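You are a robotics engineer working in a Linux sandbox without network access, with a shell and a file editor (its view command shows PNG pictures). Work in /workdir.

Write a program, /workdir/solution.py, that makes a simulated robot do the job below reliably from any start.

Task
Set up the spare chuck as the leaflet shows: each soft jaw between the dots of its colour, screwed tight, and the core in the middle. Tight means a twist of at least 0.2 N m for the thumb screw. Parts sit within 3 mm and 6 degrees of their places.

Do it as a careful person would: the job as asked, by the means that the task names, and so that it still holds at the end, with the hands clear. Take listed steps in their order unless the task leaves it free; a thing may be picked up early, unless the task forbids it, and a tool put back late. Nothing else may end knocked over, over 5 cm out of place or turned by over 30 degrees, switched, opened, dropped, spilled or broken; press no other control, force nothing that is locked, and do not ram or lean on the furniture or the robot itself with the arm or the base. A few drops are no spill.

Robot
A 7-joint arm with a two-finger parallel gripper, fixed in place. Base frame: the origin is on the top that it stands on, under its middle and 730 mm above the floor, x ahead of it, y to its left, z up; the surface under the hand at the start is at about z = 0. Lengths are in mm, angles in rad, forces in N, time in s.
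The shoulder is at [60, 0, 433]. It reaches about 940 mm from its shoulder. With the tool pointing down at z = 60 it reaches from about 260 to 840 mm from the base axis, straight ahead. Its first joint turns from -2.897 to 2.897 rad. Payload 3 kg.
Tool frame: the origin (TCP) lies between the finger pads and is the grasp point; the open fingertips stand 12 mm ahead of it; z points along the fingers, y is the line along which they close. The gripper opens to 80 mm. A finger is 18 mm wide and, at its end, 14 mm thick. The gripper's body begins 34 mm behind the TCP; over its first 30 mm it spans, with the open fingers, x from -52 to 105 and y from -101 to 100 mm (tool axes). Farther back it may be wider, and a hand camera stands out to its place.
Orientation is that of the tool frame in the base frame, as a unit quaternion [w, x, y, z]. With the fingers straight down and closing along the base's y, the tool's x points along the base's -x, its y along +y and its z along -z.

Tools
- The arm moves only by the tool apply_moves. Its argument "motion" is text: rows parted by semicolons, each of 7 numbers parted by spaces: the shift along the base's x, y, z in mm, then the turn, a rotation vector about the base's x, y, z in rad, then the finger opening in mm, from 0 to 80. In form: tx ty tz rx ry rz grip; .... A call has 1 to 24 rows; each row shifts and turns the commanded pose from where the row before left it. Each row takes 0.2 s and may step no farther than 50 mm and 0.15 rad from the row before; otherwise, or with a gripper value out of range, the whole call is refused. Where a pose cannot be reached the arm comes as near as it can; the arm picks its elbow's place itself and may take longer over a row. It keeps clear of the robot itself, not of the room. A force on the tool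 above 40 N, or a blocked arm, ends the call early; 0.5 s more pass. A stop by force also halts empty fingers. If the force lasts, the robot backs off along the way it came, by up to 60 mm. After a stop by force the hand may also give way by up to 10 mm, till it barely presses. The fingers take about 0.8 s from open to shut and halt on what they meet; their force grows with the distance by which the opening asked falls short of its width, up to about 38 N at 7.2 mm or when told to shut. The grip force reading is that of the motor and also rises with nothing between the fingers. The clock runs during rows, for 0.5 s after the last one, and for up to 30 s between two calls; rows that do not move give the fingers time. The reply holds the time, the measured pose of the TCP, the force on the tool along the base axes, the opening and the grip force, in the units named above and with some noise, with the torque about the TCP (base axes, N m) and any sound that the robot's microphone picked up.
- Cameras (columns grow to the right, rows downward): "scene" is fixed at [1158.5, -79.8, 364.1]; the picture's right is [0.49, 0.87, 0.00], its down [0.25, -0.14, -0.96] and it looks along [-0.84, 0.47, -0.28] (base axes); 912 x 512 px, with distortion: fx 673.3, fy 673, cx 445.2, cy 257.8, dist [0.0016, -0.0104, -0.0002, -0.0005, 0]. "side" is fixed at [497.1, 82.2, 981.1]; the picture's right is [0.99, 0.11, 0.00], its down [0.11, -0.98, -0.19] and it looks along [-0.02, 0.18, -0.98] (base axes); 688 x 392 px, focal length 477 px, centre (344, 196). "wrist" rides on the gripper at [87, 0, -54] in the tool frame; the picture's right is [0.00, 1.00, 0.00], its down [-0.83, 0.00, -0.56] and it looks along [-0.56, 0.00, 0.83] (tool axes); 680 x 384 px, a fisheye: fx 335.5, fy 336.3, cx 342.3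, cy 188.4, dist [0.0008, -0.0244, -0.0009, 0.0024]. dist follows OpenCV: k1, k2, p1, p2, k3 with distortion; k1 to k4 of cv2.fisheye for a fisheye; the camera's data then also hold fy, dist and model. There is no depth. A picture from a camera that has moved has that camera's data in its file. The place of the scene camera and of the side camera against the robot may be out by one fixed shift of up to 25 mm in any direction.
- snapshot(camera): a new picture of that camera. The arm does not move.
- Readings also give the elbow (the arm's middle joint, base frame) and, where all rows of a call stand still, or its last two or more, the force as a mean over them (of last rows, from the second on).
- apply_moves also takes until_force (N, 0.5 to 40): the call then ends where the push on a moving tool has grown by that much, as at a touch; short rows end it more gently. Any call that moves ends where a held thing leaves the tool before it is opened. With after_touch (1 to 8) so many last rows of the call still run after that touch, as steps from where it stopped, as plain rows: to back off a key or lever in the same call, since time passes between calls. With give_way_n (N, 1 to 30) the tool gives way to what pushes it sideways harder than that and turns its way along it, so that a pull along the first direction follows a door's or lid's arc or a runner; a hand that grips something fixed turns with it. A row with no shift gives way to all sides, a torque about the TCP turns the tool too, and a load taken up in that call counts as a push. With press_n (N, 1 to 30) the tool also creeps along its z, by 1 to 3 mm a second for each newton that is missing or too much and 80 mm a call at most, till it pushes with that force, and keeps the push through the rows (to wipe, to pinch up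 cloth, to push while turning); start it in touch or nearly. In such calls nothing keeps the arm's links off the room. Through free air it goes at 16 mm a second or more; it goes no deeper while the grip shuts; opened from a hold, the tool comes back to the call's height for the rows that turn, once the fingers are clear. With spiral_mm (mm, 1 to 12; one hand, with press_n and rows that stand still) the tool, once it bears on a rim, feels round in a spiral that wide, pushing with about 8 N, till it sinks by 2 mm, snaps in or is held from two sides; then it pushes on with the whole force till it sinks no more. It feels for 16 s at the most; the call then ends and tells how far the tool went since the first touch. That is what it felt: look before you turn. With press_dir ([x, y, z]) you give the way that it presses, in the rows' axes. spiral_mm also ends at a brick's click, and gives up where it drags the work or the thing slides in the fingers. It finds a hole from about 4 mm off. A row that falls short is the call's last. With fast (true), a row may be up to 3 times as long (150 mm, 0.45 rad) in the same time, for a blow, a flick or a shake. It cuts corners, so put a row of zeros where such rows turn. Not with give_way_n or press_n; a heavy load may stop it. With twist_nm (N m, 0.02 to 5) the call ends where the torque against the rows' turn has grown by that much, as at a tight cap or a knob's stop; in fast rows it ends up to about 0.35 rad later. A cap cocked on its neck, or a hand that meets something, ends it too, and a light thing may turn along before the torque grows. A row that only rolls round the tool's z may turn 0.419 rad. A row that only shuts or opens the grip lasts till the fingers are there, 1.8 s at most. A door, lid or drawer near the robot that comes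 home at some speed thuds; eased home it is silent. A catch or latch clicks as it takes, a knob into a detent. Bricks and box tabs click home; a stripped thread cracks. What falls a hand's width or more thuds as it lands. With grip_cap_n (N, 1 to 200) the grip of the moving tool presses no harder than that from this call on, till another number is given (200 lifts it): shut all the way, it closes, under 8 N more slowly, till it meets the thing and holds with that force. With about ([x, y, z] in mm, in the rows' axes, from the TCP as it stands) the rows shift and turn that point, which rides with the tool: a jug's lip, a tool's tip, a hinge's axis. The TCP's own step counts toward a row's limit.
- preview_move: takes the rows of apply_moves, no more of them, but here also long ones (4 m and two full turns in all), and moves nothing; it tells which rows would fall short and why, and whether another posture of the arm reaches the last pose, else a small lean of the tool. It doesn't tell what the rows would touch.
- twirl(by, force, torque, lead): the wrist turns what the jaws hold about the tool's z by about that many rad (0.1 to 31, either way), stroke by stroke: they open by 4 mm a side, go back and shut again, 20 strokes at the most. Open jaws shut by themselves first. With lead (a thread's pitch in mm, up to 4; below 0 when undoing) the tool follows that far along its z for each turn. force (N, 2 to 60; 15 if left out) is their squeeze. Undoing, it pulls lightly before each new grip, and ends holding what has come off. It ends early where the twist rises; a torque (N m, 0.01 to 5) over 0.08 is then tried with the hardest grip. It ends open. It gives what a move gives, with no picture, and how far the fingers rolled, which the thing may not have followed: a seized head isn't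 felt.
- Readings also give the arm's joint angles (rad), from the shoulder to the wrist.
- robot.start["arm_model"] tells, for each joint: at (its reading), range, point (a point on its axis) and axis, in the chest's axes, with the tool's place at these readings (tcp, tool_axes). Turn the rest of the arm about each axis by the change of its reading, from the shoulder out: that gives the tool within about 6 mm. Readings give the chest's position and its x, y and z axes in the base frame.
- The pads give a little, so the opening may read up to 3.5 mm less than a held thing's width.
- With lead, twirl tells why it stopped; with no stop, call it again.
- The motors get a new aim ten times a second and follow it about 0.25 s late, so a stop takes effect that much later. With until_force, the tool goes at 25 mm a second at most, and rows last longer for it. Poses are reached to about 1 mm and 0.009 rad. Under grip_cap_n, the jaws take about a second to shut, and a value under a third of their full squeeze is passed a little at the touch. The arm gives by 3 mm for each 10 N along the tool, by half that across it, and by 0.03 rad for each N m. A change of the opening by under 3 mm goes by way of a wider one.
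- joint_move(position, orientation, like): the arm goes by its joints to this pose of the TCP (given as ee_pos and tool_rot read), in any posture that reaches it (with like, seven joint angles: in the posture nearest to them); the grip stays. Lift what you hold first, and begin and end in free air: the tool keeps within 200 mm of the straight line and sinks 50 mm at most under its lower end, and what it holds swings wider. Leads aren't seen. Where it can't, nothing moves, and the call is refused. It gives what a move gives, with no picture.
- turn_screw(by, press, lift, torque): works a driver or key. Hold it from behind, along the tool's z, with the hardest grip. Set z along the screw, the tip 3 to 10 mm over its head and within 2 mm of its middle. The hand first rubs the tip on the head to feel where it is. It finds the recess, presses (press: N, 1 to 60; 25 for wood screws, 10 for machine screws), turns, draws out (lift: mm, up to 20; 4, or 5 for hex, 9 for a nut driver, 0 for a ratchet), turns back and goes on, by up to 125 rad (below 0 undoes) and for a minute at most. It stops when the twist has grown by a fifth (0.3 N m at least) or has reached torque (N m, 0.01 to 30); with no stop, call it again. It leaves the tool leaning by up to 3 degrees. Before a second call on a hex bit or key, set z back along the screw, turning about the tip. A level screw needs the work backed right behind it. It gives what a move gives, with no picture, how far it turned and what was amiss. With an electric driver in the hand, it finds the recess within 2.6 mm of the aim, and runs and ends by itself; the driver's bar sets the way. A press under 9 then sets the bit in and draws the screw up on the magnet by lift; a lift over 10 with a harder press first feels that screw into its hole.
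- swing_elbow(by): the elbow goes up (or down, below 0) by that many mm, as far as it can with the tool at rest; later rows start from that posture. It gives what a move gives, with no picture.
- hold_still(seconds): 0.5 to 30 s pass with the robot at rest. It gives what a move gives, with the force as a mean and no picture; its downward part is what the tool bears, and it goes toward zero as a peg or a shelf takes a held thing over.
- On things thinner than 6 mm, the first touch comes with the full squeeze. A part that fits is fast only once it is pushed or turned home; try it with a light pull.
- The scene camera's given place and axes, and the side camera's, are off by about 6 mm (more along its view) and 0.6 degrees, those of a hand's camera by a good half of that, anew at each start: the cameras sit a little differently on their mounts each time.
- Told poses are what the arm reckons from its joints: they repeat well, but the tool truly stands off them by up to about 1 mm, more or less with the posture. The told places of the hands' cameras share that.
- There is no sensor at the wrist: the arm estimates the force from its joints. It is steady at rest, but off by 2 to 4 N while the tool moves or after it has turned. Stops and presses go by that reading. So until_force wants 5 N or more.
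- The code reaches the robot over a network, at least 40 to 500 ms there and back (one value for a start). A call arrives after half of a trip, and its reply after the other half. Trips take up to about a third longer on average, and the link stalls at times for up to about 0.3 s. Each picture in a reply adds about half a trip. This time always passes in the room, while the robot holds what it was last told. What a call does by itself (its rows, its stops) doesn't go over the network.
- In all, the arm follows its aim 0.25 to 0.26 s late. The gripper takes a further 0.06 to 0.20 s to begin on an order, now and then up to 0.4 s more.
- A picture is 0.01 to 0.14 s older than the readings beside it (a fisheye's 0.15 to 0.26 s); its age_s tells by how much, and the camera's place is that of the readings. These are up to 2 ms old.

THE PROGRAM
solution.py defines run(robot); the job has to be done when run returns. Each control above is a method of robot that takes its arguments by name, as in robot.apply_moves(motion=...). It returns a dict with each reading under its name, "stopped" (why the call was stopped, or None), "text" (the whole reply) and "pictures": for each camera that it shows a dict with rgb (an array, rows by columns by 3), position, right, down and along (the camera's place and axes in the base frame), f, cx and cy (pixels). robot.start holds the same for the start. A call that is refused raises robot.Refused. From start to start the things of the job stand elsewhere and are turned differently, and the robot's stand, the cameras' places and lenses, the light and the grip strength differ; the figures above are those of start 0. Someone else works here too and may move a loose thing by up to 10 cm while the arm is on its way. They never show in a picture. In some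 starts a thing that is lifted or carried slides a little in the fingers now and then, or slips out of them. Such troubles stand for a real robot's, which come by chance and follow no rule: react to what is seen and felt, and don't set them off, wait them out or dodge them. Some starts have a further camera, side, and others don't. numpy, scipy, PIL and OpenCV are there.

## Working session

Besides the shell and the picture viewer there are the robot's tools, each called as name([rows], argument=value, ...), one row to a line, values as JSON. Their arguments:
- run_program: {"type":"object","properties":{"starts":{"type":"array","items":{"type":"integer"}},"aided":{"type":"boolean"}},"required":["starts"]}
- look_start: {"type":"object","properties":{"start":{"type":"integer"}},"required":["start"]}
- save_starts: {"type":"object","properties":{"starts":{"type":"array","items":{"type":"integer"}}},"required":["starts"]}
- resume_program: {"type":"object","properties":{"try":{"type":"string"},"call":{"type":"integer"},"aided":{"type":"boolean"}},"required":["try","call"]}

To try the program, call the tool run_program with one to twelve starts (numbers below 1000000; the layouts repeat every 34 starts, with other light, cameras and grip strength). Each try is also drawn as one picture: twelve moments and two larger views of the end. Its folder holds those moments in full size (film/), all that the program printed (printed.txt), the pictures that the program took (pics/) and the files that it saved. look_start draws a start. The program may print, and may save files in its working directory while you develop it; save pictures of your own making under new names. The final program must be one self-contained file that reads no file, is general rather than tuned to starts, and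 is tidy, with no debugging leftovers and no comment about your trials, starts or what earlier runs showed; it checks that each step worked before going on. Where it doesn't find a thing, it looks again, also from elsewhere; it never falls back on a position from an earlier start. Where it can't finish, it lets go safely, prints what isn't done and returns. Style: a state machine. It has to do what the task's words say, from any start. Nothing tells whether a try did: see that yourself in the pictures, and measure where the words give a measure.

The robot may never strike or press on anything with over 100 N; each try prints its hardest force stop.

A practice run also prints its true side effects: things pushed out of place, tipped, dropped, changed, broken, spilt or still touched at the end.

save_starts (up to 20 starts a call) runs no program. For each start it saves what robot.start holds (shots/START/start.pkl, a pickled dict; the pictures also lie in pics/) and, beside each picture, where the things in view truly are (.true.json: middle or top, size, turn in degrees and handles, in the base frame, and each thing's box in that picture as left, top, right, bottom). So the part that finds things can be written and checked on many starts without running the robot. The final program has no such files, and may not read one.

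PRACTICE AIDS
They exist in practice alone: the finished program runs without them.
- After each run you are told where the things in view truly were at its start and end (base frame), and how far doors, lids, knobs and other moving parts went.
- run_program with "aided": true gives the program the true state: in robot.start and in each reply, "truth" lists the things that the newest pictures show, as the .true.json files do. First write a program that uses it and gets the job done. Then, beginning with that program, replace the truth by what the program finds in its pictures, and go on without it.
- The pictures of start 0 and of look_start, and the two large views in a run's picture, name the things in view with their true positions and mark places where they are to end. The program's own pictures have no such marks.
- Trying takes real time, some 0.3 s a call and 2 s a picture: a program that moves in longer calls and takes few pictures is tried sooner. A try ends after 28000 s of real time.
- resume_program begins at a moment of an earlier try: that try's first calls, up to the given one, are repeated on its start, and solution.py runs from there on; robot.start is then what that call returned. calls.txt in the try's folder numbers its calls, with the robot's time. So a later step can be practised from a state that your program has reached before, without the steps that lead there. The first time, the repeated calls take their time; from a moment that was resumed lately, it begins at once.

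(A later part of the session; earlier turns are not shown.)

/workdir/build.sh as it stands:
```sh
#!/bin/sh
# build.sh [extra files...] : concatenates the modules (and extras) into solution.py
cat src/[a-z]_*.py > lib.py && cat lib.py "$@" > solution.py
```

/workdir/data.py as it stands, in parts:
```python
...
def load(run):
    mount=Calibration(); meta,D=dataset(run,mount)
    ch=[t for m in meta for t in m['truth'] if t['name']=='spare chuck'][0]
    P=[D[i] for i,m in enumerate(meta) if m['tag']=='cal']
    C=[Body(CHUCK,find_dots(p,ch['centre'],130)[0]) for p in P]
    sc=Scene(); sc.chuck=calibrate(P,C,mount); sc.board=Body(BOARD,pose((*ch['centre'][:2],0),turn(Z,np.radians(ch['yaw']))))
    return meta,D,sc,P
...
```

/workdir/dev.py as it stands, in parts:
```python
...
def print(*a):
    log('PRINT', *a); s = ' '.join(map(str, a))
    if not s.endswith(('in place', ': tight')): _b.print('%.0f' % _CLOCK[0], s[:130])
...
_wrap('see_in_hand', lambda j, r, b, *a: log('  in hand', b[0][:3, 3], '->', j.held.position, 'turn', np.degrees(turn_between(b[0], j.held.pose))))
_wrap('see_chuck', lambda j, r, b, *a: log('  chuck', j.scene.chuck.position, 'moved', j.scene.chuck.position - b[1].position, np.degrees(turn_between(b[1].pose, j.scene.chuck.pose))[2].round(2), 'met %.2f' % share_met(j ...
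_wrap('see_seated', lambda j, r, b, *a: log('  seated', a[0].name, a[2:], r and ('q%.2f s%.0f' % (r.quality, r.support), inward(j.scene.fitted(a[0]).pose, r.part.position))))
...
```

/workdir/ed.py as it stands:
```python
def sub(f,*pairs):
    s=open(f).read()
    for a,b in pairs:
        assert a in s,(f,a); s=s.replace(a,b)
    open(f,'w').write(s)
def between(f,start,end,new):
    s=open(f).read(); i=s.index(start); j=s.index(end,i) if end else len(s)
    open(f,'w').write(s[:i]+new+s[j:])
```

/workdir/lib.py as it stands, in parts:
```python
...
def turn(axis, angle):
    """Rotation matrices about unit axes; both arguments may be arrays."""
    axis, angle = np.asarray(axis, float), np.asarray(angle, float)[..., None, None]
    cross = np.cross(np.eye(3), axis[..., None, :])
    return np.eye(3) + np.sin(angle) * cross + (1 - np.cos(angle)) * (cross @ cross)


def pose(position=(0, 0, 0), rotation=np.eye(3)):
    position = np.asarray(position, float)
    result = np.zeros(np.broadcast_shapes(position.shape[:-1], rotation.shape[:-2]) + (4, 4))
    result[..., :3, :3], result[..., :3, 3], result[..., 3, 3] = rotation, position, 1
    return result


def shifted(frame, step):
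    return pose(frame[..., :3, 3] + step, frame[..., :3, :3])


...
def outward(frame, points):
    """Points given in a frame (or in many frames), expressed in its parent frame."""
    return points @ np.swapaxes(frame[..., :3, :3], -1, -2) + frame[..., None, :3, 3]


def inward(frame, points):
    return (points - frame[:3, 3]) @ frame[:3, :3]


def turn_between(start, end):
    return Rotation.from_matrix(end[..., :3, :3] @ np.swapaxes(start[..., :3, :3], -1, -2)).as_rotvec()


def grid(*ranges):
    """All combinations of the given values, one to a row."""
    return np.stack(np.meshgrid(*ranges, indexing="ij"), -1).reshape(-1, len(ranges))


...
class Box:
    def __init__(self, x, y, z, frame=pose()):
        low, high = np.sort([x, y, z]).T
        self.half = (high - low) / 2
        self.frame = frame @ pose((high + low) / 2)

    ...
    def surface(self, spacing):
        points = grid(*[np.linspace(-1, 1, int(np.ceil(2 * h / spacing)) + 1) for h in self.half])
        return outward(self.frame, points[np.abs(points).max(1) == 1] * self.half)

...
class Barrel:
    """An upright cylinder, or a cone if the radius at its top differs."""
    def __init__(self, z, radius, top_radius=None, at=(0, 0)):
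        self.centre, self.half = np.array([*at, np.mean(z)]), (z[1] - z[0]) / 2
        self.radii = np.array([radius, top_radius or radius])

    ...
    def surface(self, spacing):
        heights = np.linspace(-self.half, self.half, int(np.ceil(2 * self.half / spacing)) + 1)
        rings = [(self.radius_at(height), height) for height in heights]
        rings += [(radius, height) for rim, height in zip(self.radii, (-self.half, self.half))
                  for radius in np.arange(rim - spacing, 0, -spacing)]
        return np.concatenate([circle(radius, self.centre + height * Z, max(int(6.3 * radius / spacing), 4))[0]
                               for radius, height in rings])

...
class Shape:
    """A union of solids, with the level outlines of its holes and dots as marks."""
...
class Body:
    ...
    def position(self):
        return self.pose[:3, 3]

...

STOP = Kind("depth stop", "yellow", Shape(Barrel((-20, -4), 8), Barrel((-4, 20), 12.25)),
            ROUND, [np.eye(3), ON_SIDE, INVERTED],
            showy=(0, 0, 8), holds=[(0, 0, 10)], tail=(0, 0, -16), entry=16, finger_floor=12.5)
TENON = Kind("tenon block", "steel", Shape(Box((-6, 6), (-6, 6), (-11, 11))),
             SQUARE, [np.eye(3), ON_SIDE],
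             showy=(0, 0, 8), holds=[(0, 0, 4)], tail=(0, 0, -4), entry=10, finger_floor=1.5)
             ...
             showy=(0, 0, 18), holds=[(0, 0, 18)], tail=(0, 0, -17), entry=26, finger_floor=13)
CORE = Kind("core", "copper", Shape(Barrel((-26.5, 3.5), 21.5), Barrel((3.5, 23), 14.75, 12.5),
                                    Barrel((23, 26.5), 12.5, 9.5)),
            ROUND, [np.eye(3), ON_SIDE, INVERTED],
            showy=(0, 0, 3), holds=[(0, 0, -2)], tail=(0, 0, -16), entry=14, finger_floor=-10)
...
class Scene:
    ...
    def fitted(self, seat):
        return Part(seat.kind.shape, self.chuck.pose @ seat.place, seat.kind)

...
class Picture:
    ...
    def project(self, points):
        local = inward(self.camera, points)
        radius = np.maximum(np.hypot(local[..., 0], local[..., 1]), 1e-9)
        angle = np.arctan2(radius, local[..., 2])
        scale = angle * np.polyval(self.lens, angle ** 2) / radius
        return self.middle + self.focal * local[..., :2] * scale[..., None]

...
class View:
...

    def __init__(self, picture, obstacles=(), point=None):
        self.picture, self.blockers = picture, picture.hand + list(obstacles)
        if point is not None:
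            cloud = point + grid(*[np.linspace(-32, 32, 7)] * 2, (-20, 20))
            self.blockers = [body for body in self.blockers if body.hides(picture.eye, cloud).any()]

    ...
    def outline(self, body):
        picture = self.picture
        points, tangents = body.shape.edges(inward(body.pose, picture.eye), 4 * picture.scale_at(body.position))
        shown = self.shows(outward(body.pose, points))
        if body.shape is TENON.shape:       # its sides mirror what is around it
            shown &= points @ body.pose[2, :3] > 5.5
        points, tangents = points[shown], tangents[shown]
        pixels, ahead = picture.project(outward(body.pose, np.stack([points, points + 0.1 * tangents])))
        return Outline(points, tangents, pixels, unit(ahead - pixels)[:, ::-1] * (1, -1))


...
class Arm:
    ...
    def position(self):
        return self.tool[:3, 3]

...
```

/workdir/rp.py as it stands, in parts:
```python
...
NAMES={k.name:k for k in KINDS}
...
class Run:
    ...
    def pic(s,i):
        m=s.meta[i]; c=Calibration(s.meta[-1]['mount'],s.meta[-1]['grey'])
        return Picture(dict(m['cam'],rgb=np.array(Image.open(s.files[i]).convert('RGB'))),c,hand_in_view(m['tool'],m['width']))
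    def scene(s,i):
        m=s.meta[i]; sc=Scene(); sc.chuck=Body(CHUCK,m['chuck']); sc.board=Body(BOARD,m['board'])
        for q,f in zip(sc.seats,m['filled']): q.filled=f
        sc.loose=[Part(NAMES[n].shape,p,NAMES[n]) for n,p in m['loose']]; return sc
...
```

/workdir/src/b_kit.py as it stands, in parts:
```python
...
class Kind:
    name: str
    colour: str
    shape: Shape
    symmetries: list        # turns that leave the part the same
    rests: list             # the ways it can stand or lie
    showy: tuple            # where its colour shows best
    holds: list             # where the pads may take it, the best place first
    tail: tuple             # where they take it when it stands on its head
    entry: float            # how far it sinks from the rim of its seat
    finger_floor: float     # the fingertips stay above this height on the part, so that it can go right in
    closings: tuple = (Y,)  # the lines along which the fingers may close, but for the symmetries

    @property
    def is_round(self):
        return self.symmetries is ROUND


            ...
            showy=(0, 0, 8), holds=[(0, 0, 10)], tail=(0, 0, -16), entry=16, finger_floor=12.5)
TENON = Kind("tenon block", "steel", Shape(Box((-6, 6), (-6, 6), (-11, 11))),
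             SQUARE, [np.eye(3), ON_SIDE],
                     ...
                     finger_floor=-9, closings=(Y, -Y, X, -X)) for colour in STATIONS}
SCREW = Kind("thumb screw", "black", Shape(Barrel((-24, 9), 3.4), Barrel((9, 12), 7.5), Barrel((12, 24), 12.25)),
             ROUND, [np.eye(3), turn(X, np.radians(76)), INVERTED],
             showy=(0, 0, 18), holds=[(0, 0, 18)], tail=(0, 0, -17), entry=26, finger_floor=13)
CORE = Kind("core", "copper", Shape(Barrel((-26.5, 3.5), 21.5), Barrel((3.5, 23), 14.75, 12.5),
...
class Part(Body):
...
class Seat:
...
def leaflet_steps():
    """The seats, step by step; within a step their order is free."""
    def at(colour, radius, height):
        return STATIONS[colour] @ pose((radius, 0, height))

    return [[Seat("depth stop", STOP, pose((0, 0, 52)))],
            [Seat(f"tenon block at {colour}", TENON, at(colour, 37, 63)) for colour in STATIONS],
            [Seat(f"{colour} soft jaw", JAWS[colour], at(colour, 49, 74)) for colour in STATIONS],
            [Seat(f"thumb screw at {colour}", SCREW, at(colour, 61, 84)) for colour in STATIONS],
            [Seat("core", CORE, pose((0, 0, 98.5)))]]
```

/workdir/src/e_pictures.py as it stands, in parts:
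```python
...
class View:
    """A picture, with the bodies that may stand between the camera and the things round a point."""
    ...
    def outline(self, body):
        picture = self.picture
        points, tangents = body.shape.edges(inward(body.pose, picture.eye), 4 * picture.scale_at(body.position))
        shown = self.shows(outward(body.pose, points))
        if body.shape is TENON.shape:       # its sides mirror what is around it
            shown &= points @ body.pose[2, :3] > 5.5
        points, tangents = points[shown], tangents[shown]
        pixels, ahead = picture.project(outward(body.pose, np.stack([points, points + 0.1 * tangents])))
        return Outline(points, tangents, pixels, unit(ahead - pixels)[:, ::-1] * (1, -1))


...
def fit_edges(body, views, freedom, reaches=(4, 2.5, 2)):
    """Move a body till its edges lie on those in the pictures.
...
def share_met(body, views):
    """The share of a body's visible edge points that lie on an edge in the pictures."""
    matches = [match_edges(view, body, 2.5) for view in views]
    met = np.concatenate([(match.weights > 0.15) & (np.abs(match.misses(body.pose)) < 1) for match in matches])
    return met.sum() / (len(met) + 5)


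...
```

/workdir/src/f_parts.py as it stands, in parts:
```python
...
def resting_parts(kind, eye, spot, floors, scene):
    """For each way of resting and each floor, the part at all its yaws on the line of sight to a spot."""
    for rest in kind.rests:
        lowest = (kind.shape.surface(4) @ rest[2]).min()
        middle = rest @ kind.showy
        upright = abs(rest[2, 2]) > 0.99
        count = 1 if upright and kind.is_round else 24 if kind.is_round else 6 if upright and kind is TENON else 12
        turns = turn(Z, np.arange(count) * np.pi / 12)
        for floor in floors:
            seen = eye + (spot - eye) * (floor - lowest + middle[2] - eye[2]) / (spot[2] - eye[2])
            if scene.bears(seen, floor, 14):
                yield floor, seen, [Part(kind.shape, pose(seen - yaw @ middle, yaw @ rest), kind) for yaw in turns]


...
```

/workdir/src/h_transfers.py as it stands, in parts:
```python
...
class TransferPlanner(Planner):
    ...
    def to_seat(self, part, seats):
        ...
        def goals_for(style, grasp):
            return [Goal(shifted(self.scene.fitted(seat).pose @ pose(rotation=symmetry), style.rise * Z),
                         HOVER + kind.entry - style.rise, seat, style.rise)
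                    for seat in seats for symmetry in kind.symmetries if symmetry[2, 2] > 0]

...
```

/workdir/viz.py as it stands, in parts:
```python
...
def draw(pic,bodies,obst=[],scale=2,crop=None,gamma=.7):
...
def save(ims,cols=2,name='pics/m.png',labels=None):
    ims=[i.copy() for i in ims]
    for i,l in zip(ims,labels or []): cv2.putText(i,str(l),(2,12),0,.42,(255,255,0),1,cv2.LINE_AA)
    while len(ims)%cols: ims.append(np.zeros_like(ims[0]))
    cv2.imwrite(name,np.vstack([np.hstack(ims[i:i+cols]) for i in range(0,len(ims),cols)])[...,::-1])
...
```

View /workdir/pics/m.png

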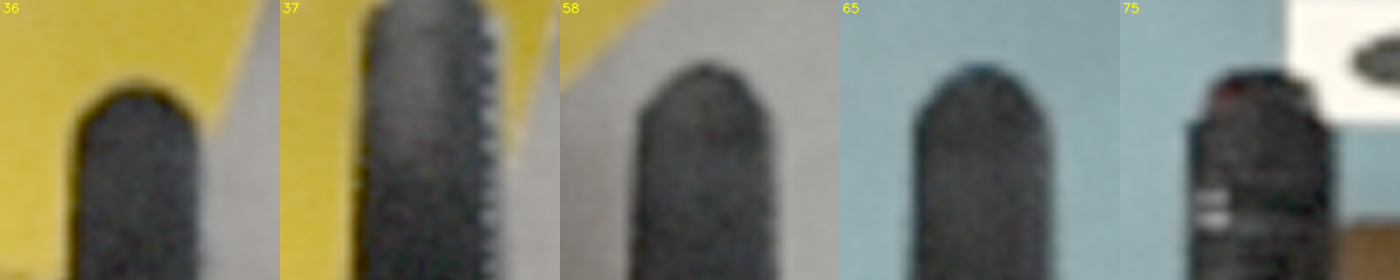

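```bash
cd /workdir && export OMP_NUM_THREADS=1 OPENBLAS_NUM_THREADS=1 && cat > t10.py <<'E'
from rp import *
r=Run('014_start10')
for i in (35,57,64,74,60,63,73,83):
    m=r.meta[i]
    print(i,m['tag'],[(t['centre'],t['tilt'],t['foot_top_z']) for t in m['truth'] if t['name']=='thumb screw'])
import collections
c=collections.Counter()
for f in glob.glob('shots/*/pics/*.true.json'):
    d=json.load(open(f)); d=d if isinstance(d,list) else d.get('things',d)
    for t in d:
        if t['name']=='thumb screw': c[(t['centre'][2],tuple(t['foot_top_z']),t['tilt'])]+=1
print(c)
E
timeout 200 python3 t10.py; ls runs/009_start0 runs/005_start0; grep -h "twist\|twirl" runs/005_start0/*.txt runs/009_start0/log.txt runs/012_start10/log.txt | cut -c1-220 | head -40
```

```text
35 approach [([638.0, 266.0, 33.0], 1, [9.0, 57.0]), ([705.0, 250.0, 33.0], 0, [9.0, 57.0]), ([770.0, 250.0, 33.0], 0, [9.0, 57.0])]
57 approach [([405.0, 245.0, 88.0], 52, [61.0, 114.0]), ([705.0, 250.0, 33.0], 0, [9.0, 57.0]), ([770.0, 250.0, 33.0], 0, [9.0, 57.0])]
64 approach [([387.0, 200.0, 17.0], 76, [-5.0, 39.0]), ([705.0, 250.0, 33.0], 0, [9.0, 57.0]), ([417.0, 259.0, 77.0], 0, [53.0, 101.0])]
74 approach [([387.0, 199.0, 17.0], 76, [-5.0, 39.0]), ([523.0, 259.0, 77.0], 0, [53.0, 101.0]), ([417.0, 259.0, 77.0], 0, [53.0, 101.0])]
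60 tighten [([387.0, 200.0, 17.0], 76, [-5.0, 39.0]), ([705.0, 250.0, 33.0], 0, [9.0, 57.0]), ([417.0, 259.0, 84.0], 0, [60.0, 108.0])]
63 tighten [([387.0, 200.0, 17.0], 76, [-5.0, 39.0]), ([705.0, 250.0, 33.0], 0, [9.0, 57.0]), ([417.0, 259.0, 77.0], 0, [53.0, 101.0])]
73 search [([387.0, 199.0, 17.0], 76, [-5.0, 39.0]), ([523.0, 259.0, 77.0], 0, [53.0, 101.0]), ([417.0, 259.0, 77.0], 0, [53.0, 101.0])]
83 check_seat [([471.0, 350.0, 77.0], 0, [53.0, 101.0]), ([523.0, 259.0, 77.0], 0, [53.0, 101.0]), ([417.0, 259.0, 77.0], 0, [53.0, 101.0])]
Counter({(33.0, (9.0, 57.0), 0): 261, (33.0, (9.0, 57.0), 1): 12, (32.0, (8.0, 56.0), 180): 9, (33.0, (7.0, 58.0), 5): 9, (33.0, (8.0, 57.0), 5): 3, (33.0, (8.0, 57.0), 4): 3, (33.0, (8.0, 58.0), 3): 3, (9.0, (-11.0, 29.0), 76): 3, (33.0, (8.0, 57.0), 2): 3})
runs/005_start0:
calls.txt
film
film.png
pics
printed.txt
snap0.pkl
snap1.pkl
snap2.pkl
snap3.pkl
snap4.pkl
snap5.pkl
snap6.pkl
solution.py

runs/009_start0:
calls.txt
film
film.png
log.txt
pics
printed.txt
snap0.pkl
snap1.pkl
snap10.pkl
snap11.pkl
snap2.pkl
snap3.pkl
snap4.pkl
snap5.pkl
snap6.pkl
snap7.pkl
snap8.pkl
snap9.pkl
solution.py
82 160.6 s twirl
83 221.4 s twirl
84 272.4 s twirl
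85 333.2 s twirl
twirl 160.6 [523.  259.  101.2] F [2.2, -0.5, 0.9] T [0.1, -0.21, -0.17] w 38.8 0.1 {'mean force': [1.73, -0.13, 1.04], 'fingers rolled': 17.104, 'strokes': 6}
twirl 221.4 [523.  259.1  99.5] F [1.2, -0.5, 0.5] T [0.18, -0.21, 0.06] w 39.9 0.1 {'mean force': [1.38, -0.21, 0.49], 'fingers rolled': 15.708, 'strokes': 6}
twirl 272.4 [522.9 258.9  98.3] F [0.2, -0.7, -0.6] T [0.03, 0.04, 0.09] w 38.4 0.1 {'stopped': 'the twist at the wrist rose to the torque asked for', 'mean force': [0.1, -0.78, -0.35], 'fingers rolled': 7.749, 'strokes'
twirl 333.2 [521.5 256.  100.9] F [1.8, -0.9, 1.1] T [0.07, -0.18, 0.04] w 38.8 0.1 {'mean force': [2.36, -0.8, 1.24], 'fingers rolled': 14.137, 'strokes': 6}
```

```bash
cd /workdir && grep -n -i "stroke\|turn\|roll" runs/009_start0/log.txt | cut -c1-200 | head -30; grep -n "twist_nm" -B6 -A6 runs/009_start0/solution.py | tail -40 | cut -c1-200
```

```text
3:roll -0.303 14 103.0 [523.3 259.2 103.1] q7 -2.541 q3 0.702 F [-5.5, 1.3, -5.0] T [-0.01, 0.24, 0.08] 40.3 None 
5:roll 0.4 12 107.5 [522.7 259.7 102.1] q7 1.463 q3 -0.094 F [2.2, 0.2, 6.6] T [0.09, -0.43, -0.19] 24.7 None 
9:roll -0.3330714285714286 14 113.2 [523.7 259.2 102.2] q7 -2.402 q3 0.688 F [-0.3, 2.5, 0.3] T [-0.23, -0.03, -0.02] 35.7 None 
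11:roll 0.4 12 117.5 [523.  259.4 101.5] q7 1.59 q3 -0.105 F [1.1, -1.6, 4.6] T [0.23, -0.49, -0.13] 24.7 None 
15:roll -0.34214285714285714 14 123.3 [524.2 258.5 101.6] q7 -2.395 q3 0.7 F [-1.0, -0.9, 0.5] T [0.01, -0.02, -0.17] 35.7 None 
17:roll 0.4 12 128.8 [523.  259.7 100.6] q7 1.614 q3 -0.105 F [4.2, -0.9, 3.9] T [0.3, -0.52, 0.07] 24.7 None 
21:roll -0.34385714285714286 14 134.2 [523.5 259.5 100.7] q7 -2.4 q3 0.7 F [1.7, 0.9, -0.8] T [-0.2, 0.22, 0.07] 35.7 None 
23:roll 0.4 12 139.0 [523.  259.6  99.8] q7 1.602 q3 -0.103 F [3.8, -0.5, 3.9] T [0.28, -0.56, -0.13] 24.7 None 
27:roll -0.343 14 144.2 [524.2 258.7  99.8] q7 -2.398 q3 0.698 F [-0.2, 0.3, -0.3] T [0.1, 0.06, 0.02] 35.7 None 
29:roll 0.4 12 148.6 [522.9 259.8  98.8] q7 1.604 q3 -0.101 F [5.0, -1.5, 4.9] T [0.0, -0.47, -0.09] 24.7 None 
33:roll -0.34314285714285714 14 153.8 [523.7 259.4  98.6] q7 -2.393 q3 0.712 F [-0.5, -0.3, -0.3] T [-0.12, -0.25, -0.05] 35.7 None 
35:roll 0.4 12 158.9 [522.8 260.2  98.2] q7 1.616 q3 -0.091 F [5.0, 0.7, 5.4] T [0.16, -0.21, 0.01] 24.7 None 
39:roll -0.34400000000000003 14 164.1 [523.9 258.7  98.4] q7 -2.414 q3 0.709 F [0.8, 1.9, 2.5] T [-0.22, 0.04, 0.1] 35.7 None 
41:roll 0.4 12 168.5 [523.1 259.6  98.1] q7 1.616 q3 -0.07 F [1.9, -3.6, 4.0] T [0.2, -0.32, -0.11] 24.7 None 
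45:roll -0.34400000000000003 14 174.3 [524.1 261.1  98.2] q7 -2.29 q3 0.7 F [-0.5, -0.4, -1.0] T [-0.12, 0.07, -0.07] 35.7 None stopped in row 14: the force on the tool passed it
47:roll 0.4 12 178.8 [523.1 260.3  98.3] q7 1.698 q3 -0.093 F [3.2, -7.1, 4.8] T [0.54, -0.51, -0.06] 24.7 None 
51:roll -0.3498571428571428 14 184.0 [524.6 260.8  98. ] q7 -2.384 q3 0.71 F [1.6, 0.1, 0.9] T [0.15, 0.1, -0.25] 35.7 None 
53:roll 0.4 12 187.4 [523.5 258.8  98. ] q7 -1.072 q3 0.511 F [1.1, 1.3, -0.2] T [0.04, -0.26, 0.14] 24.7 None stopped in row 5: the torque grew by the amount as
57:roll -0.3 3 190.1 [523.8 258.7  98.1] q7 -1.89 q3 0.649 F [1.1, 1.1, 1.8] T [0.16, -0.17, 0.21] 35.7 None 
59:roll 0.008 1 191.9 [524.  259.2  98.3] q7 -1.873 q3 0.642 F [2.0, 4.1, 0.9] T [0.17, -0.21, 0.46] 24.3 None 
60:roll 0.008 1 192.7 [524.  259.2  98.3] q7 -1.869 q3 0.642 F [2.0, 4.5, 0.9] T [-0.02, -0.34, 0.34] 24.3 None 
61:roll 0.008 1 193.4 [523.9 259.2  98.3] q7 -1.864 q3 0.641 F [2.3, 5.0, -0.4] T [0.12, -0.31, 0.44] 24.3 None 
62:roll 0.008 1 194.2 [523.8 259.2  98.2] q7 -1.854 q3 0.639 F [1.5, 3.3, 0.1] T [0.32, -0.32, 0.37] 24.3 None 
63:roll 0.008 1 195.0 [523.7 259.2  98.3] q7 -1.845 q3 0.637 F [2.5, 3.3, -0.4] T [0.37, -0.3, 0.47] 24.3 None 
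64:roll 0.008 1 195.8 [523.6 259.1  98.2] q7 -1.841 q3 0.637 F [-0.3, 2.8, -0.1] T [0.61, -0.23, 0.41] 24.3 None 
65:roll 0.008 1 196.6 [523.6 259.1  98.2] q7 -1.834 q3 0.635 F [0.4, 4.4, -0.2] T [0.43, -0.23, 0.43] 24.3 None 
66:roll 0.008 1 197.4 [523.5 258.9  98.1] q7 -1.826 q3 0.635 F [-1.4, 2.0, -0.4] T [0.38, -0.21, 0.57] 24.3 None 
67:roll 0.008 1 198.2 [523.6 258.9  98.1] q7 -1.819 q3 0.634 F [-1.8, 1.2, -0.9] T [0.49, -0.19, 0.6] 24.3 None 
68:roll 0.008 1 198.9 [523.6 258.9  98.1] q7 -1.819 q3 0.634 F [-1.5, 1.3, -0.9] T [0.35, -0.18, 0.61] 24.3 None 
69:roll 0.008 1 199.7 [523.6 258.8  98.1] q7 -1.806 q3 0.632 F [4.6, 3.1, -1.7] T [0.33, -0.2, 0.54] 24.3 None 
49-        for t in a.snap()['truth']:
50-            if t['name']=='spare chuck' or (t['name']=='thumb screw' and t['centre'][2]>60): log('   ',t['name'],t['centre'],t['yaw'],t['foot_top_z'])
51-    grip(40); q7=a.last['joint angles'][6]; log(q7)
52-    roll(-(q7+3.2)/14,14)
53-    for k in range(9):
54-        grip(0,grip_cap_n=20)
55:        o=roll(.4,12,twist_nm=.25)
56-        q=o['joint angles'][6]
57-        if o['stopped']: break
58-        grip(36); tr(); a.go(a.p-[0,0,.95]); roll(-(q+3.2)/14,14)
59-    tr(); grip(36); roll(-.3,3); grip(0,grip_cap_n=200)
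60-    for i in range(14): roll(.008,1)
61-    tr()
```

```bash
cd /workdir && export OMP_NUM_THREADS=1 OPENBLAS_NUM_THREADS=1 && python3 - <<'E'
from ed import *
sub('src/b_kit.py',
('''SCREW = Kind("thumb screw", "black", Shape(Barrel((-24, 9), 3.4), Barrel((9, 12), 7.5), Barrel((12, 24), 12.25)),
''','''SCREW = Kind("thumb screw", "black", Shape(Barrel((-24, -21.5), 2.4, 3.1), Barrel((-21.5, 9), 3.85),
                                           Barrel((9, 12), 7.5), Barrel((12, 24), 12.25)),
'''),
('entry=26, finger_floor=13)','entry=26, finger_floor=13, thread=7)'),
('''but for the symmetries
''','''but for the symmetries
    thread: float = 0.0     # how far it is screwed down after it has been put in
'''),
('at(colour, 61, 84)','at(colour, 61, 77)'))
sub('src/f_parts.py',
('''        upright = abs(rest[2, 2]) > 0.99
''','''        upright = abs(rest[2, 2]) > 0.99
        if kind is SCREW and rest[2, 2] > 0.99:     # it hangs in its rack by the collar
            lowest -= 1
'''))
sub('src/h_transfers.py',
('''shifted(self.scene.fitted(seat).pose @ pose(rotation=symmetry), style.rise * Z)''','''self.scene.fitted(seat).pose @ pose((0, 0, kind.thread + style.rise), symmetry)'''))
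E
./build.sh dev.py; cat > t10.py <<'E'
from rp import *
r=Run('014_start10')
ims=[];labels=[]
for i,m in enumerate(r.meta):
    if m['held'] and i not in (37,65):
        p=r.pic(i); k=NAMES[m['held'][0]]
        part=Part(k.shape,m['tool']@m['held'][1],k)
        if k is SCREW: part.pose=part.pose@pose((0,0,1))
        c=p.project(part.position)
        ims+= [draw(p,[part],scale=1.8,crop=(c,100))]; labels+=[i]
save(ims,4,labels=labels)
E
timeout 200 python3 t10.py
```

```text
(no output)
```

View /workdir/pics/m.png

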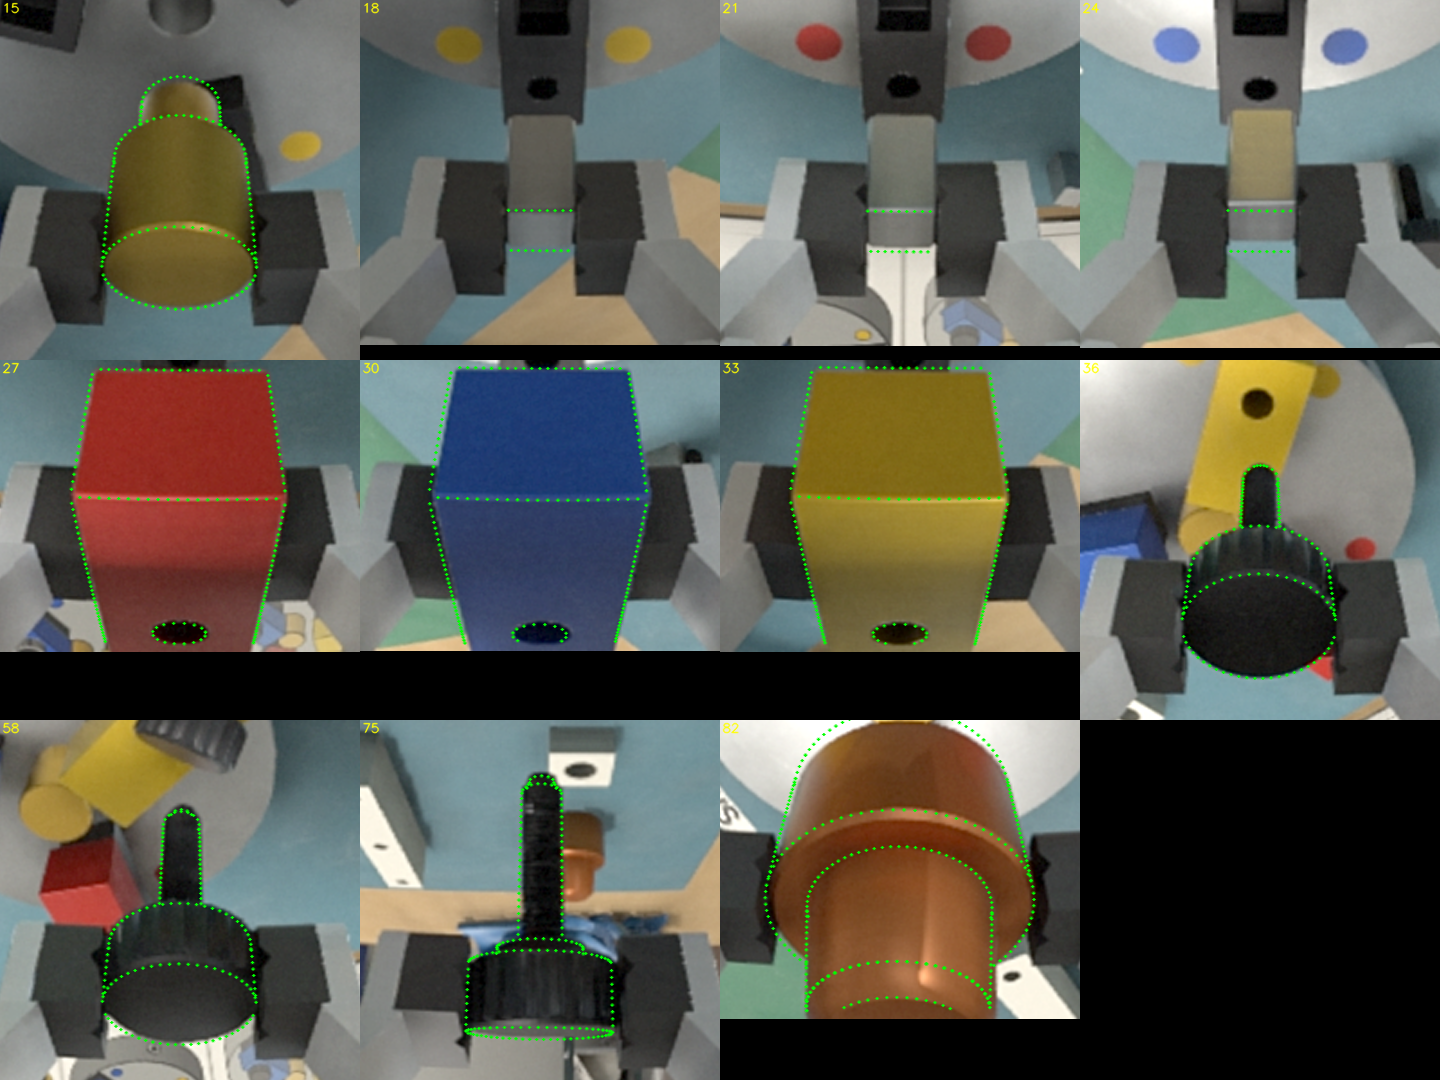

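```bash
cd /workdir && export OMP_NUM_THREADS=1 OPENBLAS_NUM_THREADS=1 && python3 - <<'E'
from ed import *
sub('src/b_kit.py',
('Shape(Barrel((-20, -4), 8), Barrel((-4, 20), 12.25))','Shape(Barrel((-20, -18), 6.3, 8), Barrel((-18, -4), 8), Barrel((-4, 20), 12.25))'),
('''Shape(Barrel((-26.5, 3.5), 21.5), Barrel((3.5, 23), 14.75, 12.5),
                                    Barrel((23, 26.5), 12.5, 9.5))''','''Shape(Barrel((-26.5, -23.5), 19, 21.5), Barrel((-23.5, 3.5), 21.5),
                                    Barrel((3.5, 23), 14.75, 12.5), Barrel((23, 26.5), 12.5, 9.5))'''))
sub('src/e_pictures.py',
('''    def __init__(self, picture, obstacles=(), point=None):
        self.picture, self.blockers = picture, picture.hand + list(obstacles)
''','''    def __init__(self, picture, obstacles=(), point=None, of_hand=False):
        self.picture, self.blockers, self.of_hand = picture, picture.hand + list(obstacles), of_hand
'''),
('''        if body.shape is TENON.shape:       # its sides mirror what is around it''','''        if body.shape is TENON.shape and not self.of_hand:      # its sides mirror what it stands on'''))
E
./build.sh dev.py; cat > t10.py <<'E'
from rp import *
import lib
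r=Run('014_start10')
ims=[];labels=[]
for i in (15,18,21,24,82):
        m=r.meta[i]
        p=r.pic(i); k=NAMES[m['held'][0]]
        part=Part(Shape(*k.shape.solids),m['tool']@m['held'][1],k)
        t=[t for t in m['truth'] if 'size' in t and np.linalg.norm(np.array(t['centre'])-m['tool'][:3,3])<25][0]
        print(i,part.position,t['centre'],t['size'],t['foot_top_z'],m['width'])
        c=p.project(part.position-Z*(15 if k is CORE else 5 if k is STOP else 0))
        ims+= [draw(p,[part],scale=4 if k is not CORE else 2.5,crop=(c,50 if k is not CORE else 80),gamma=.55)]; labels+=[i]
save(ims,3,labels=labels)
E
timeout 200 python3 t10.py
```

```text
15 [471.13 289.68 106.1 ] [471.0, 290.0, 106.0] [25.0, 25.0, 40.0] [86.0, 126.0] 24.5
18 [437.91 271.46 110.59] [437.0, 271.0, 111.0] [12.0, 12.0, 22.0] [100.0, 122.0] 11.3
21 [470.42 327.77 111.5 ] [470.0, 328.0, 111.0] [12.0, 12.0, 22.0] [100.0, 122.0] 11.3
24 [502.09 272.13 111.9 ] [502.0, 272.0, 111.0] [12.0, 12.0, 22.0] [100.0, 122.0] 11.3
82 [470.53 289.17 149.9 ] [471.0, 289.0, 150.0] [43.0, 43.0, 53.0] [123.0, 177.0] 42.7
```

View /workdir/pics/m.png

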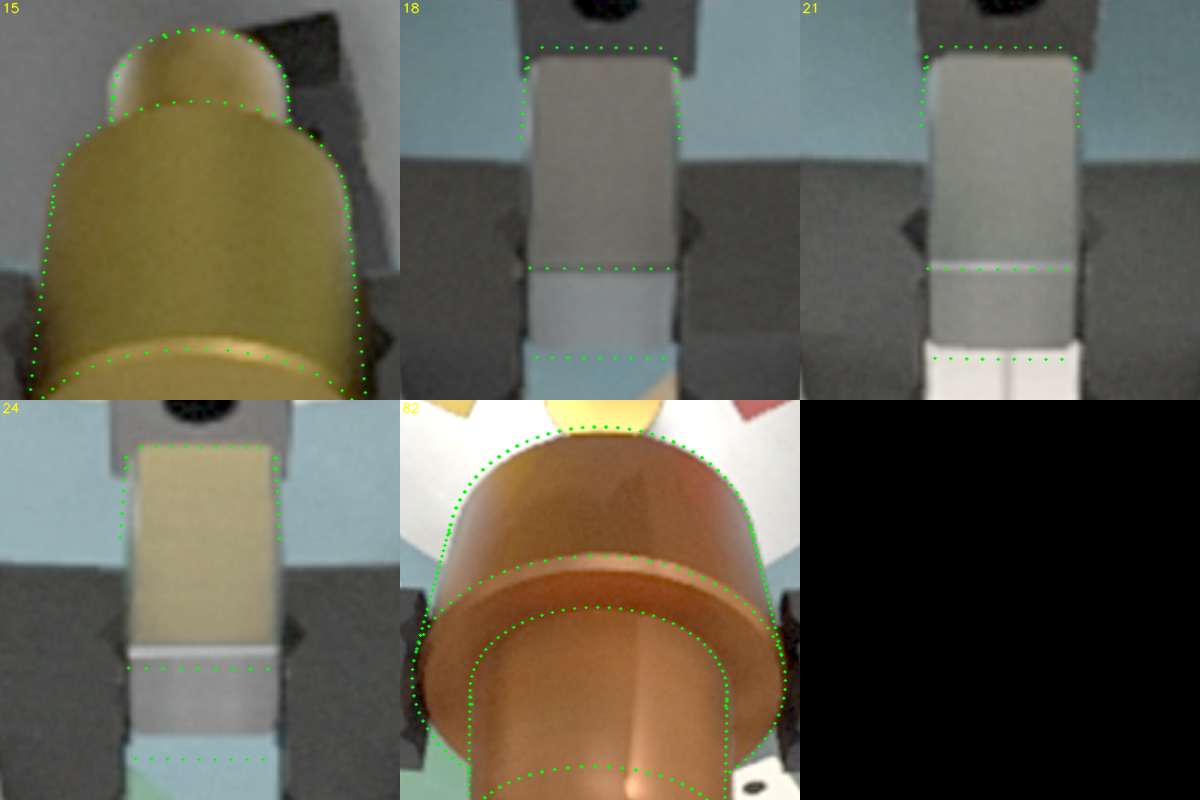

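```bash
cd /workdir && export OMP_NUM_THREADS=1 OPENBLAS_NUM_THREADS=1 && python3 - <<'E'
from ed import *
sub('src/b_kit.py',
('Shape(Box((-6, 6), (-6, 6), (-11, 11)))','Shape(Box((-5.75, 5.75), (-5.75, 5.75), (-10.7, 10.7)))'),
('''Shape(Barrel((-26.5, -23.5), 19, 21.5), Barrel((-23.5, 3.5), 21.5),
                                    Barrel((3.5, 23), 14.75, 12.5), Barrel((23, 26.5), 12.5, 9.5))''','''Shape(Barrel((-26.5, -23.5), 18.5, 21.25), Barrel((-23.5, 3.3), 21.25),
                                    Barrel((3.3, 23), 14.3, 12.3), Barrel((23, 26.5), 12.3, 9.5))'''))
sub('src/e_pictures.py',('body.pose[2, :3] > 5.5','body.pose[2, :3] > 5.3'))
open('src/f_parts.py','a').write('''

def find_in_hand(part, picture, tool, play=1.0):
    """A held part as a picture shows it. It may have slid down (by play, if little) or pivoted between the pads."""
    views, (ahead, across, _, tcp) = [View(picture, of_hand=True)], tool[:3].T
    pivoting = np.r_[np.cross(across, part.position - tcp), across]
    rivals = []
    for slide, pivot in grid(np.arange(-1, 4) * 3 * play, np.radians(np.arange(-24, 25, 8))):
        start = pose(tcp - slide * Z, turn(across, pivot)) @ pose(-tcp) @ part.pose
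        for slack in (0.07,) if slide or pivot else (0.008, 0.07):
            freedom = np.array([[*0.7 * ahead, 0, 0, 0], [*0.3 * across, 0, 0, 0], [*play * Z, 0, 0, 0], slack * pivoting])
            rival = fit_edges(replace(part, pose=start), views, freedom, (7, 3.5, 2))
            change = np.linalg.norm(rival.position - part.position) + 20 * np.linalg.norm(turn_between(part.pose, rival.pose))
            rivals.append((share_met(rival, views) - 0.008 * change - slack, rival))
    return max(rivals, key=lambda rival: rival[0])[1]


''')
E
./build.sh dev.py; cat > t10.py <<'E'
from rp import *
import time
r=Run('014_start10')
rng=np.random.default_rng(0)
for i,m in enumerate(r.meta):
    if m['held']:
        p=r.pic(i); k=NAMES[m['held'][0]]; tool=m['tool']
        part=Part(k.shape,tool@m['held'][1],k)
        if k is SCREW and i!=75 and i!=37: part.pose=part.pose@pose((0,0,1))
        t=[t for t in m['truth'] if 'size' in t and np.linalg.norm(np.array(t['centre'])-tool[:3,3])<35][0]
        t0=time.time(); f=find_in_hand(part,p,tool); dt=time.time()-t0
        out=[]
        for slide,piv in ((2,0),(5,0),(1.5,6),(4,-11)):
            q=replace(part,pose=pose(tool[:3,3]+slide*Z,turn(tool[:3,1],np.radians(piv)))@pose(-tool[:3,3])@part.pose)
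            g=find_in_hand(q,p,tool); tip=np.array([[0,0,k.shape.surface(4)[:,2].min()]])
            out.append('%.1f/%.1f/%.0f'%(np.linalg.norm((outward(g.pose,tip)-outward(f.pose,tip))[0,:2]),g.position[2]-f.position[2],np.degrees(np.linalg.norm(turn_between(f.pose,g.pose)))))
        print(i,k.name[:6],'moved',(f.position-part.position)@tool[:3,:3],'%.1f'%(np.degrees(turn_between(part.pose,f.pose))@tool[:3,1]),'vs truth',(f.position-t['centre'])@tool[:3,:3],'tilt %.1f/%d'%(np.degrees(np.arccos(f.pose[2,2])),t['tilt']),'met %.2f'%share_met(f,[View(p,of_hand=True)]),'%.1fs'%dt,out)
E
timeout 500 python3 t10.py
```

```text
15 depth  moved [-0.15 -0.16  0.21] 1.3 vs truth [-0.1   0.18  0.11] tilt 1.1/0 met 0.73 0.3s ['0.2/-0.3/0', '0.2/-0.3/0', '0.7/-0.3/2', '0.1/-0.2/0']
18 tenon  moved [-0.36  0.49 -0.27] 0.1 vs truth [0.65 0.54 0.14] tilt 0.3/0 met 0.55 0.2s ['0.2/-0.4/1', '0.3/-0.4/1', '0.2/-0.4/0', '0.9/-1.1/1']
21 tenon  moved [-0.69  0.05  0.64] -2.2 vs truth [-0.46 -0.37  0.14] tilt 1.9/0 met 0.73 0.2s ['0.2/0.1/1', '0.1/0.1/1', '0.2/-0.1/0', '0.6/-0.5/0']
24 tenon  moved [-0.48  0.6   1.7 ] -2.6 vs truth [-0.5   0.75  0.8 ] tilt 2.7/0 met 0.73 0.2s ['0.4/-0.7/1', '0.3/-0.7/1', '0.2/-0.3/0', '0.8/-0.7/0']
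27 red so moved [-0.21  0.13  0.47] -0.2 vs truth [-0.66 -0.29  0.86] tilt 0.2/0 met 0.78 0.2s ['0.3/-0.0/0', '0.2/-0.0/0', '0.3/0.3/1', '0.4/0.1/1']
30 blue s moved [-0.53  0.4   0.27] 0.2 vs truth [-1.06  0.55  0.16] tilt 0.3/0 met 0.86 0.2s ['0.1/0.2/0', '0.2/0.1/0', '0.2/0.0/0', '0.0/-0.2/0']
33 yellow moved [-0.86  0.06  0.59] 1.1 vs truth [-0.56 -0.22  0.49] tilt 1.1/0 met 0.89 0.2s ['0.0/0.2/0', '0.0/0.2/0', '0.1/-0.1/0', '0.3/-0.0/0']
36 thumb  moved [-0.24 -0.13  0.28] 0.1 vs truth [-0.72 -0.24  0.6 ] tilt 0.1/0 met 0.59 0.3s ['0.3/0.4/0', '0.2/-0.2/1', '0.1/-0.3/0', '0.2/-0.6/1']
37 thumb  moved [ 0.05  0.26 -0.62] 0.0 vs truth [-4.01  0.03  1.55] tilt 0.2/12 met 0.44 0.3s ['0.3/0.4/0', '7.1/1.2/10', '4.8/1.2/6', '5.8/0.7/9']
58 thumb  moved [0.36 0.17 0.37] 0.2 vs truth [-1.29  0.41  1.07] tilt 0.6/0 met 0.75 0.3s ['0.4/0.3/0', '0.5/-0.1/1', '0.5/-0.2/1', '0.2/-0.2/1']
65 thumb  moved [0.17 0.17 0.59] 0.3 vs truth [-0.51  0.18  0.59] tilt 0.5/1 met 0.76 0.3s ['0.4/0.3/0', '1.1/0.3/1', '1.0/0.3/1', '0.6/-0.0/1']
75 thumb  moved [-0.27  0.09 -0.43] 0.0 vs truth [-0.15 -0.42  0.48] tilt 0.2/1 met 0.58 0.3s ['0.3/0.1/0', '0.8/0.2/1', '0.4/0.1/0', '0.1/0.0/0']
82 core moved [-0.13  0.39 -0.08] -0.2 vs truth [0.33 0.29 0.1 ] tilt 0.2/0 met 0.55 0.4s ['0.3/1.6/2', '0.3/1.7/2', '0.2/1.3/1', '0.1/0.6/1']
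```

```bash
cd /workdir && export OMP_NUM_THREADS=1 OPENBLAS_NUM_THREADS=1 && cat > t11.py <<'E'
from rp import *
r=Run('014_start10'); i=37; m=r.meta[i]; picture=r.pic(i); k=SCREW; tool=m['tool']; part=Part(k.shape,tool@m['held'][1],k); play=1
views, (ahead, across, _, tcp) = [View(picture, of_hand=True)], tool[:3].T
pivoting = np.r_[np.cross(across, part.position - tcp), across]
R=[]
for slide, pivot in grid(np.arange(-1, 4) * 3 * play, np.radians(np.arange(-24, 25, 8))):
    start = pose(tcp - slide * Z, turn(across, pivot)) @ pose(-tcp) @ part.pose
    freedom = np.array([[*0.7 * ahead, 0, 0, 0], [*0.3 * across, 0, 0, 0], [*play * Z, 0, 0, 0], .07 * pivoting])
    rival = fit_edges(replace(part, pose=start), views, freedom, (7, 3.5, 2))
    R.append((share_met(rival,views),slide,np.degrees(pivot),rival))
R.sort(key=lambda r:-r[0])
for s,a,b,q in R[:6]: print('%.2f'%s,a,b.round(),inward(tool,q.position),np.degrees(turn_between(part.pose,q.pose))@across)
c=picture.project(part.position)
save([draw(picture,[q[3]],scale=2.5,crop=(c,90),gamma=.5) for q in R[:3]],3)
E
timeout 500 python3 t11.py
```

```text
0.53 -3.0 8.0 [ 0.84  0.18 23.  ] 10.781786111491973
0.52 0.0 8.0 [ 0.04  0.14 23.52] 10.436663651454415
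0.48 0.0 0.0 [-3.92  0.09 24.7 ] 0.8459682858711236
0.48 -3.0 0.0 [-1.35  0.2  22.06] 5.821224330508838
0.43 9.0 0.0 [-4.88  0.1  34.18] 2.88356980270429
0.42 0.0 -8.0 [-5.58  0.1  24.79] -3.764622897026108
```

View /workdir/pics/m.png

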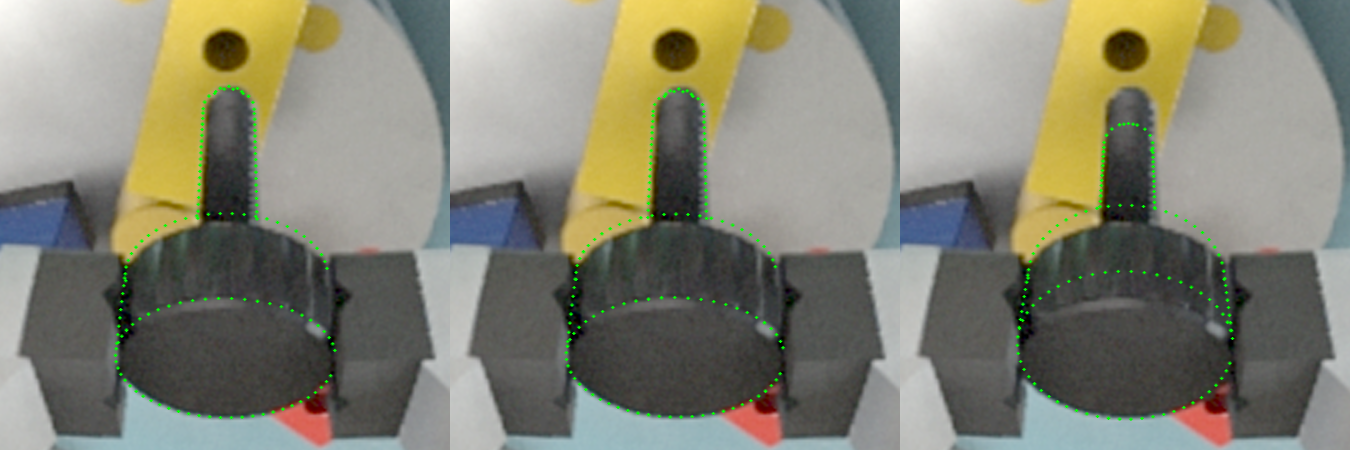

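```bash
cd /workdir && export OMP_NUM_THREADS=1 OPENBLAS_NUM_THREADS=1 && cat > t11.py <<'E'
from rp import *
r=Run('014_start10'); D=[]
for i in (36,37,58,65,75):
    m=r.meta[i]; tool=m['tool']; p=tool@m['held'][1]
    if i in(36,58,65): p=p@pose((0,0,1))
    if i==37: p=pose(tool[:3,3]+2*Z,turn(tool[:3,1],np.radians(11)))@pose(-tool[:3,3])@p
    D.append((r.pic(i),tool,p))
res=[]
for z0,z1,rr,tip in product((12,12.5,13,13.5),(23.3,23.7,24),(11.9,12.25),(-24,-23.5)):
    sh=Shape(Barrel((tip, -21.5), 2.4, 3.1), Barrel((-21.5, 9), 3.85),Barrel((9, z0), 7.5), Barrel((z0, z1), rr)); s=[]
    for pic,tool,p in D:
        (ahead, across, _, tcp)=tool[:3].T; v=[View(pic,of_hand=True)]
        freedom = np.array([[*0.7 * ahead, 0, 0, 0], [*0.3 * across, 0, 0, 0], [*.5 * Z, 0, 0, 0], .02 * np.r_[np.cross(across, p[:3,3] - tcp), across]])
        s.append(share_met(fit_edges(Body(sh,p),v,freedom,(5,3,2)),v))
    res.append((np.mean(s),z0,z1,rr,tip,np.array(s)))
for x in sorted(res,key=lambda x:-x[0])[:6]+[x for x in res if x[1:5]==(12,24,12.25,-24)]: print(x)
E
timeout 500 python3 t11.py
```

```text
(np.float64(0.6513747571104438), 12, 24, 12.25, -24, array([0.62, 0.52, 0.78, 0.79, 0.55]))
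(np.float64(0.6350319307147231), 12, 24, 12.25, -23.5, array([0.61, 0.5 , 0.76, 0.78, 0.52]))
(np.float64(0.6303164597704697), 12, 23.7, 12.25, -24, array([0.53, 0.55, 0.75, 0.77, 0.55]))
(np.float64(0.6215967441464477), 12, 23.7, 12.25, -23.5, array([0.56, 0.53, 0.73, 0.76, 0.52]))
(np.float64(0.6160577819198508), 12.5, 24, 12.25, -24, array([0.55, 0.56, 0.7 , 0.77, 0.5 ]))
(np.float64(0.6065413075341499), 12.5, 24, 12.25, -23.5, array([0.57, 0.54, 0.69, 0.76, 0.47]))
(np.float64(0.6513747571104438), 12, 24, 12.25, -24, array([0.62, 0.52, 0.78, 0.79, 0.55]))
```

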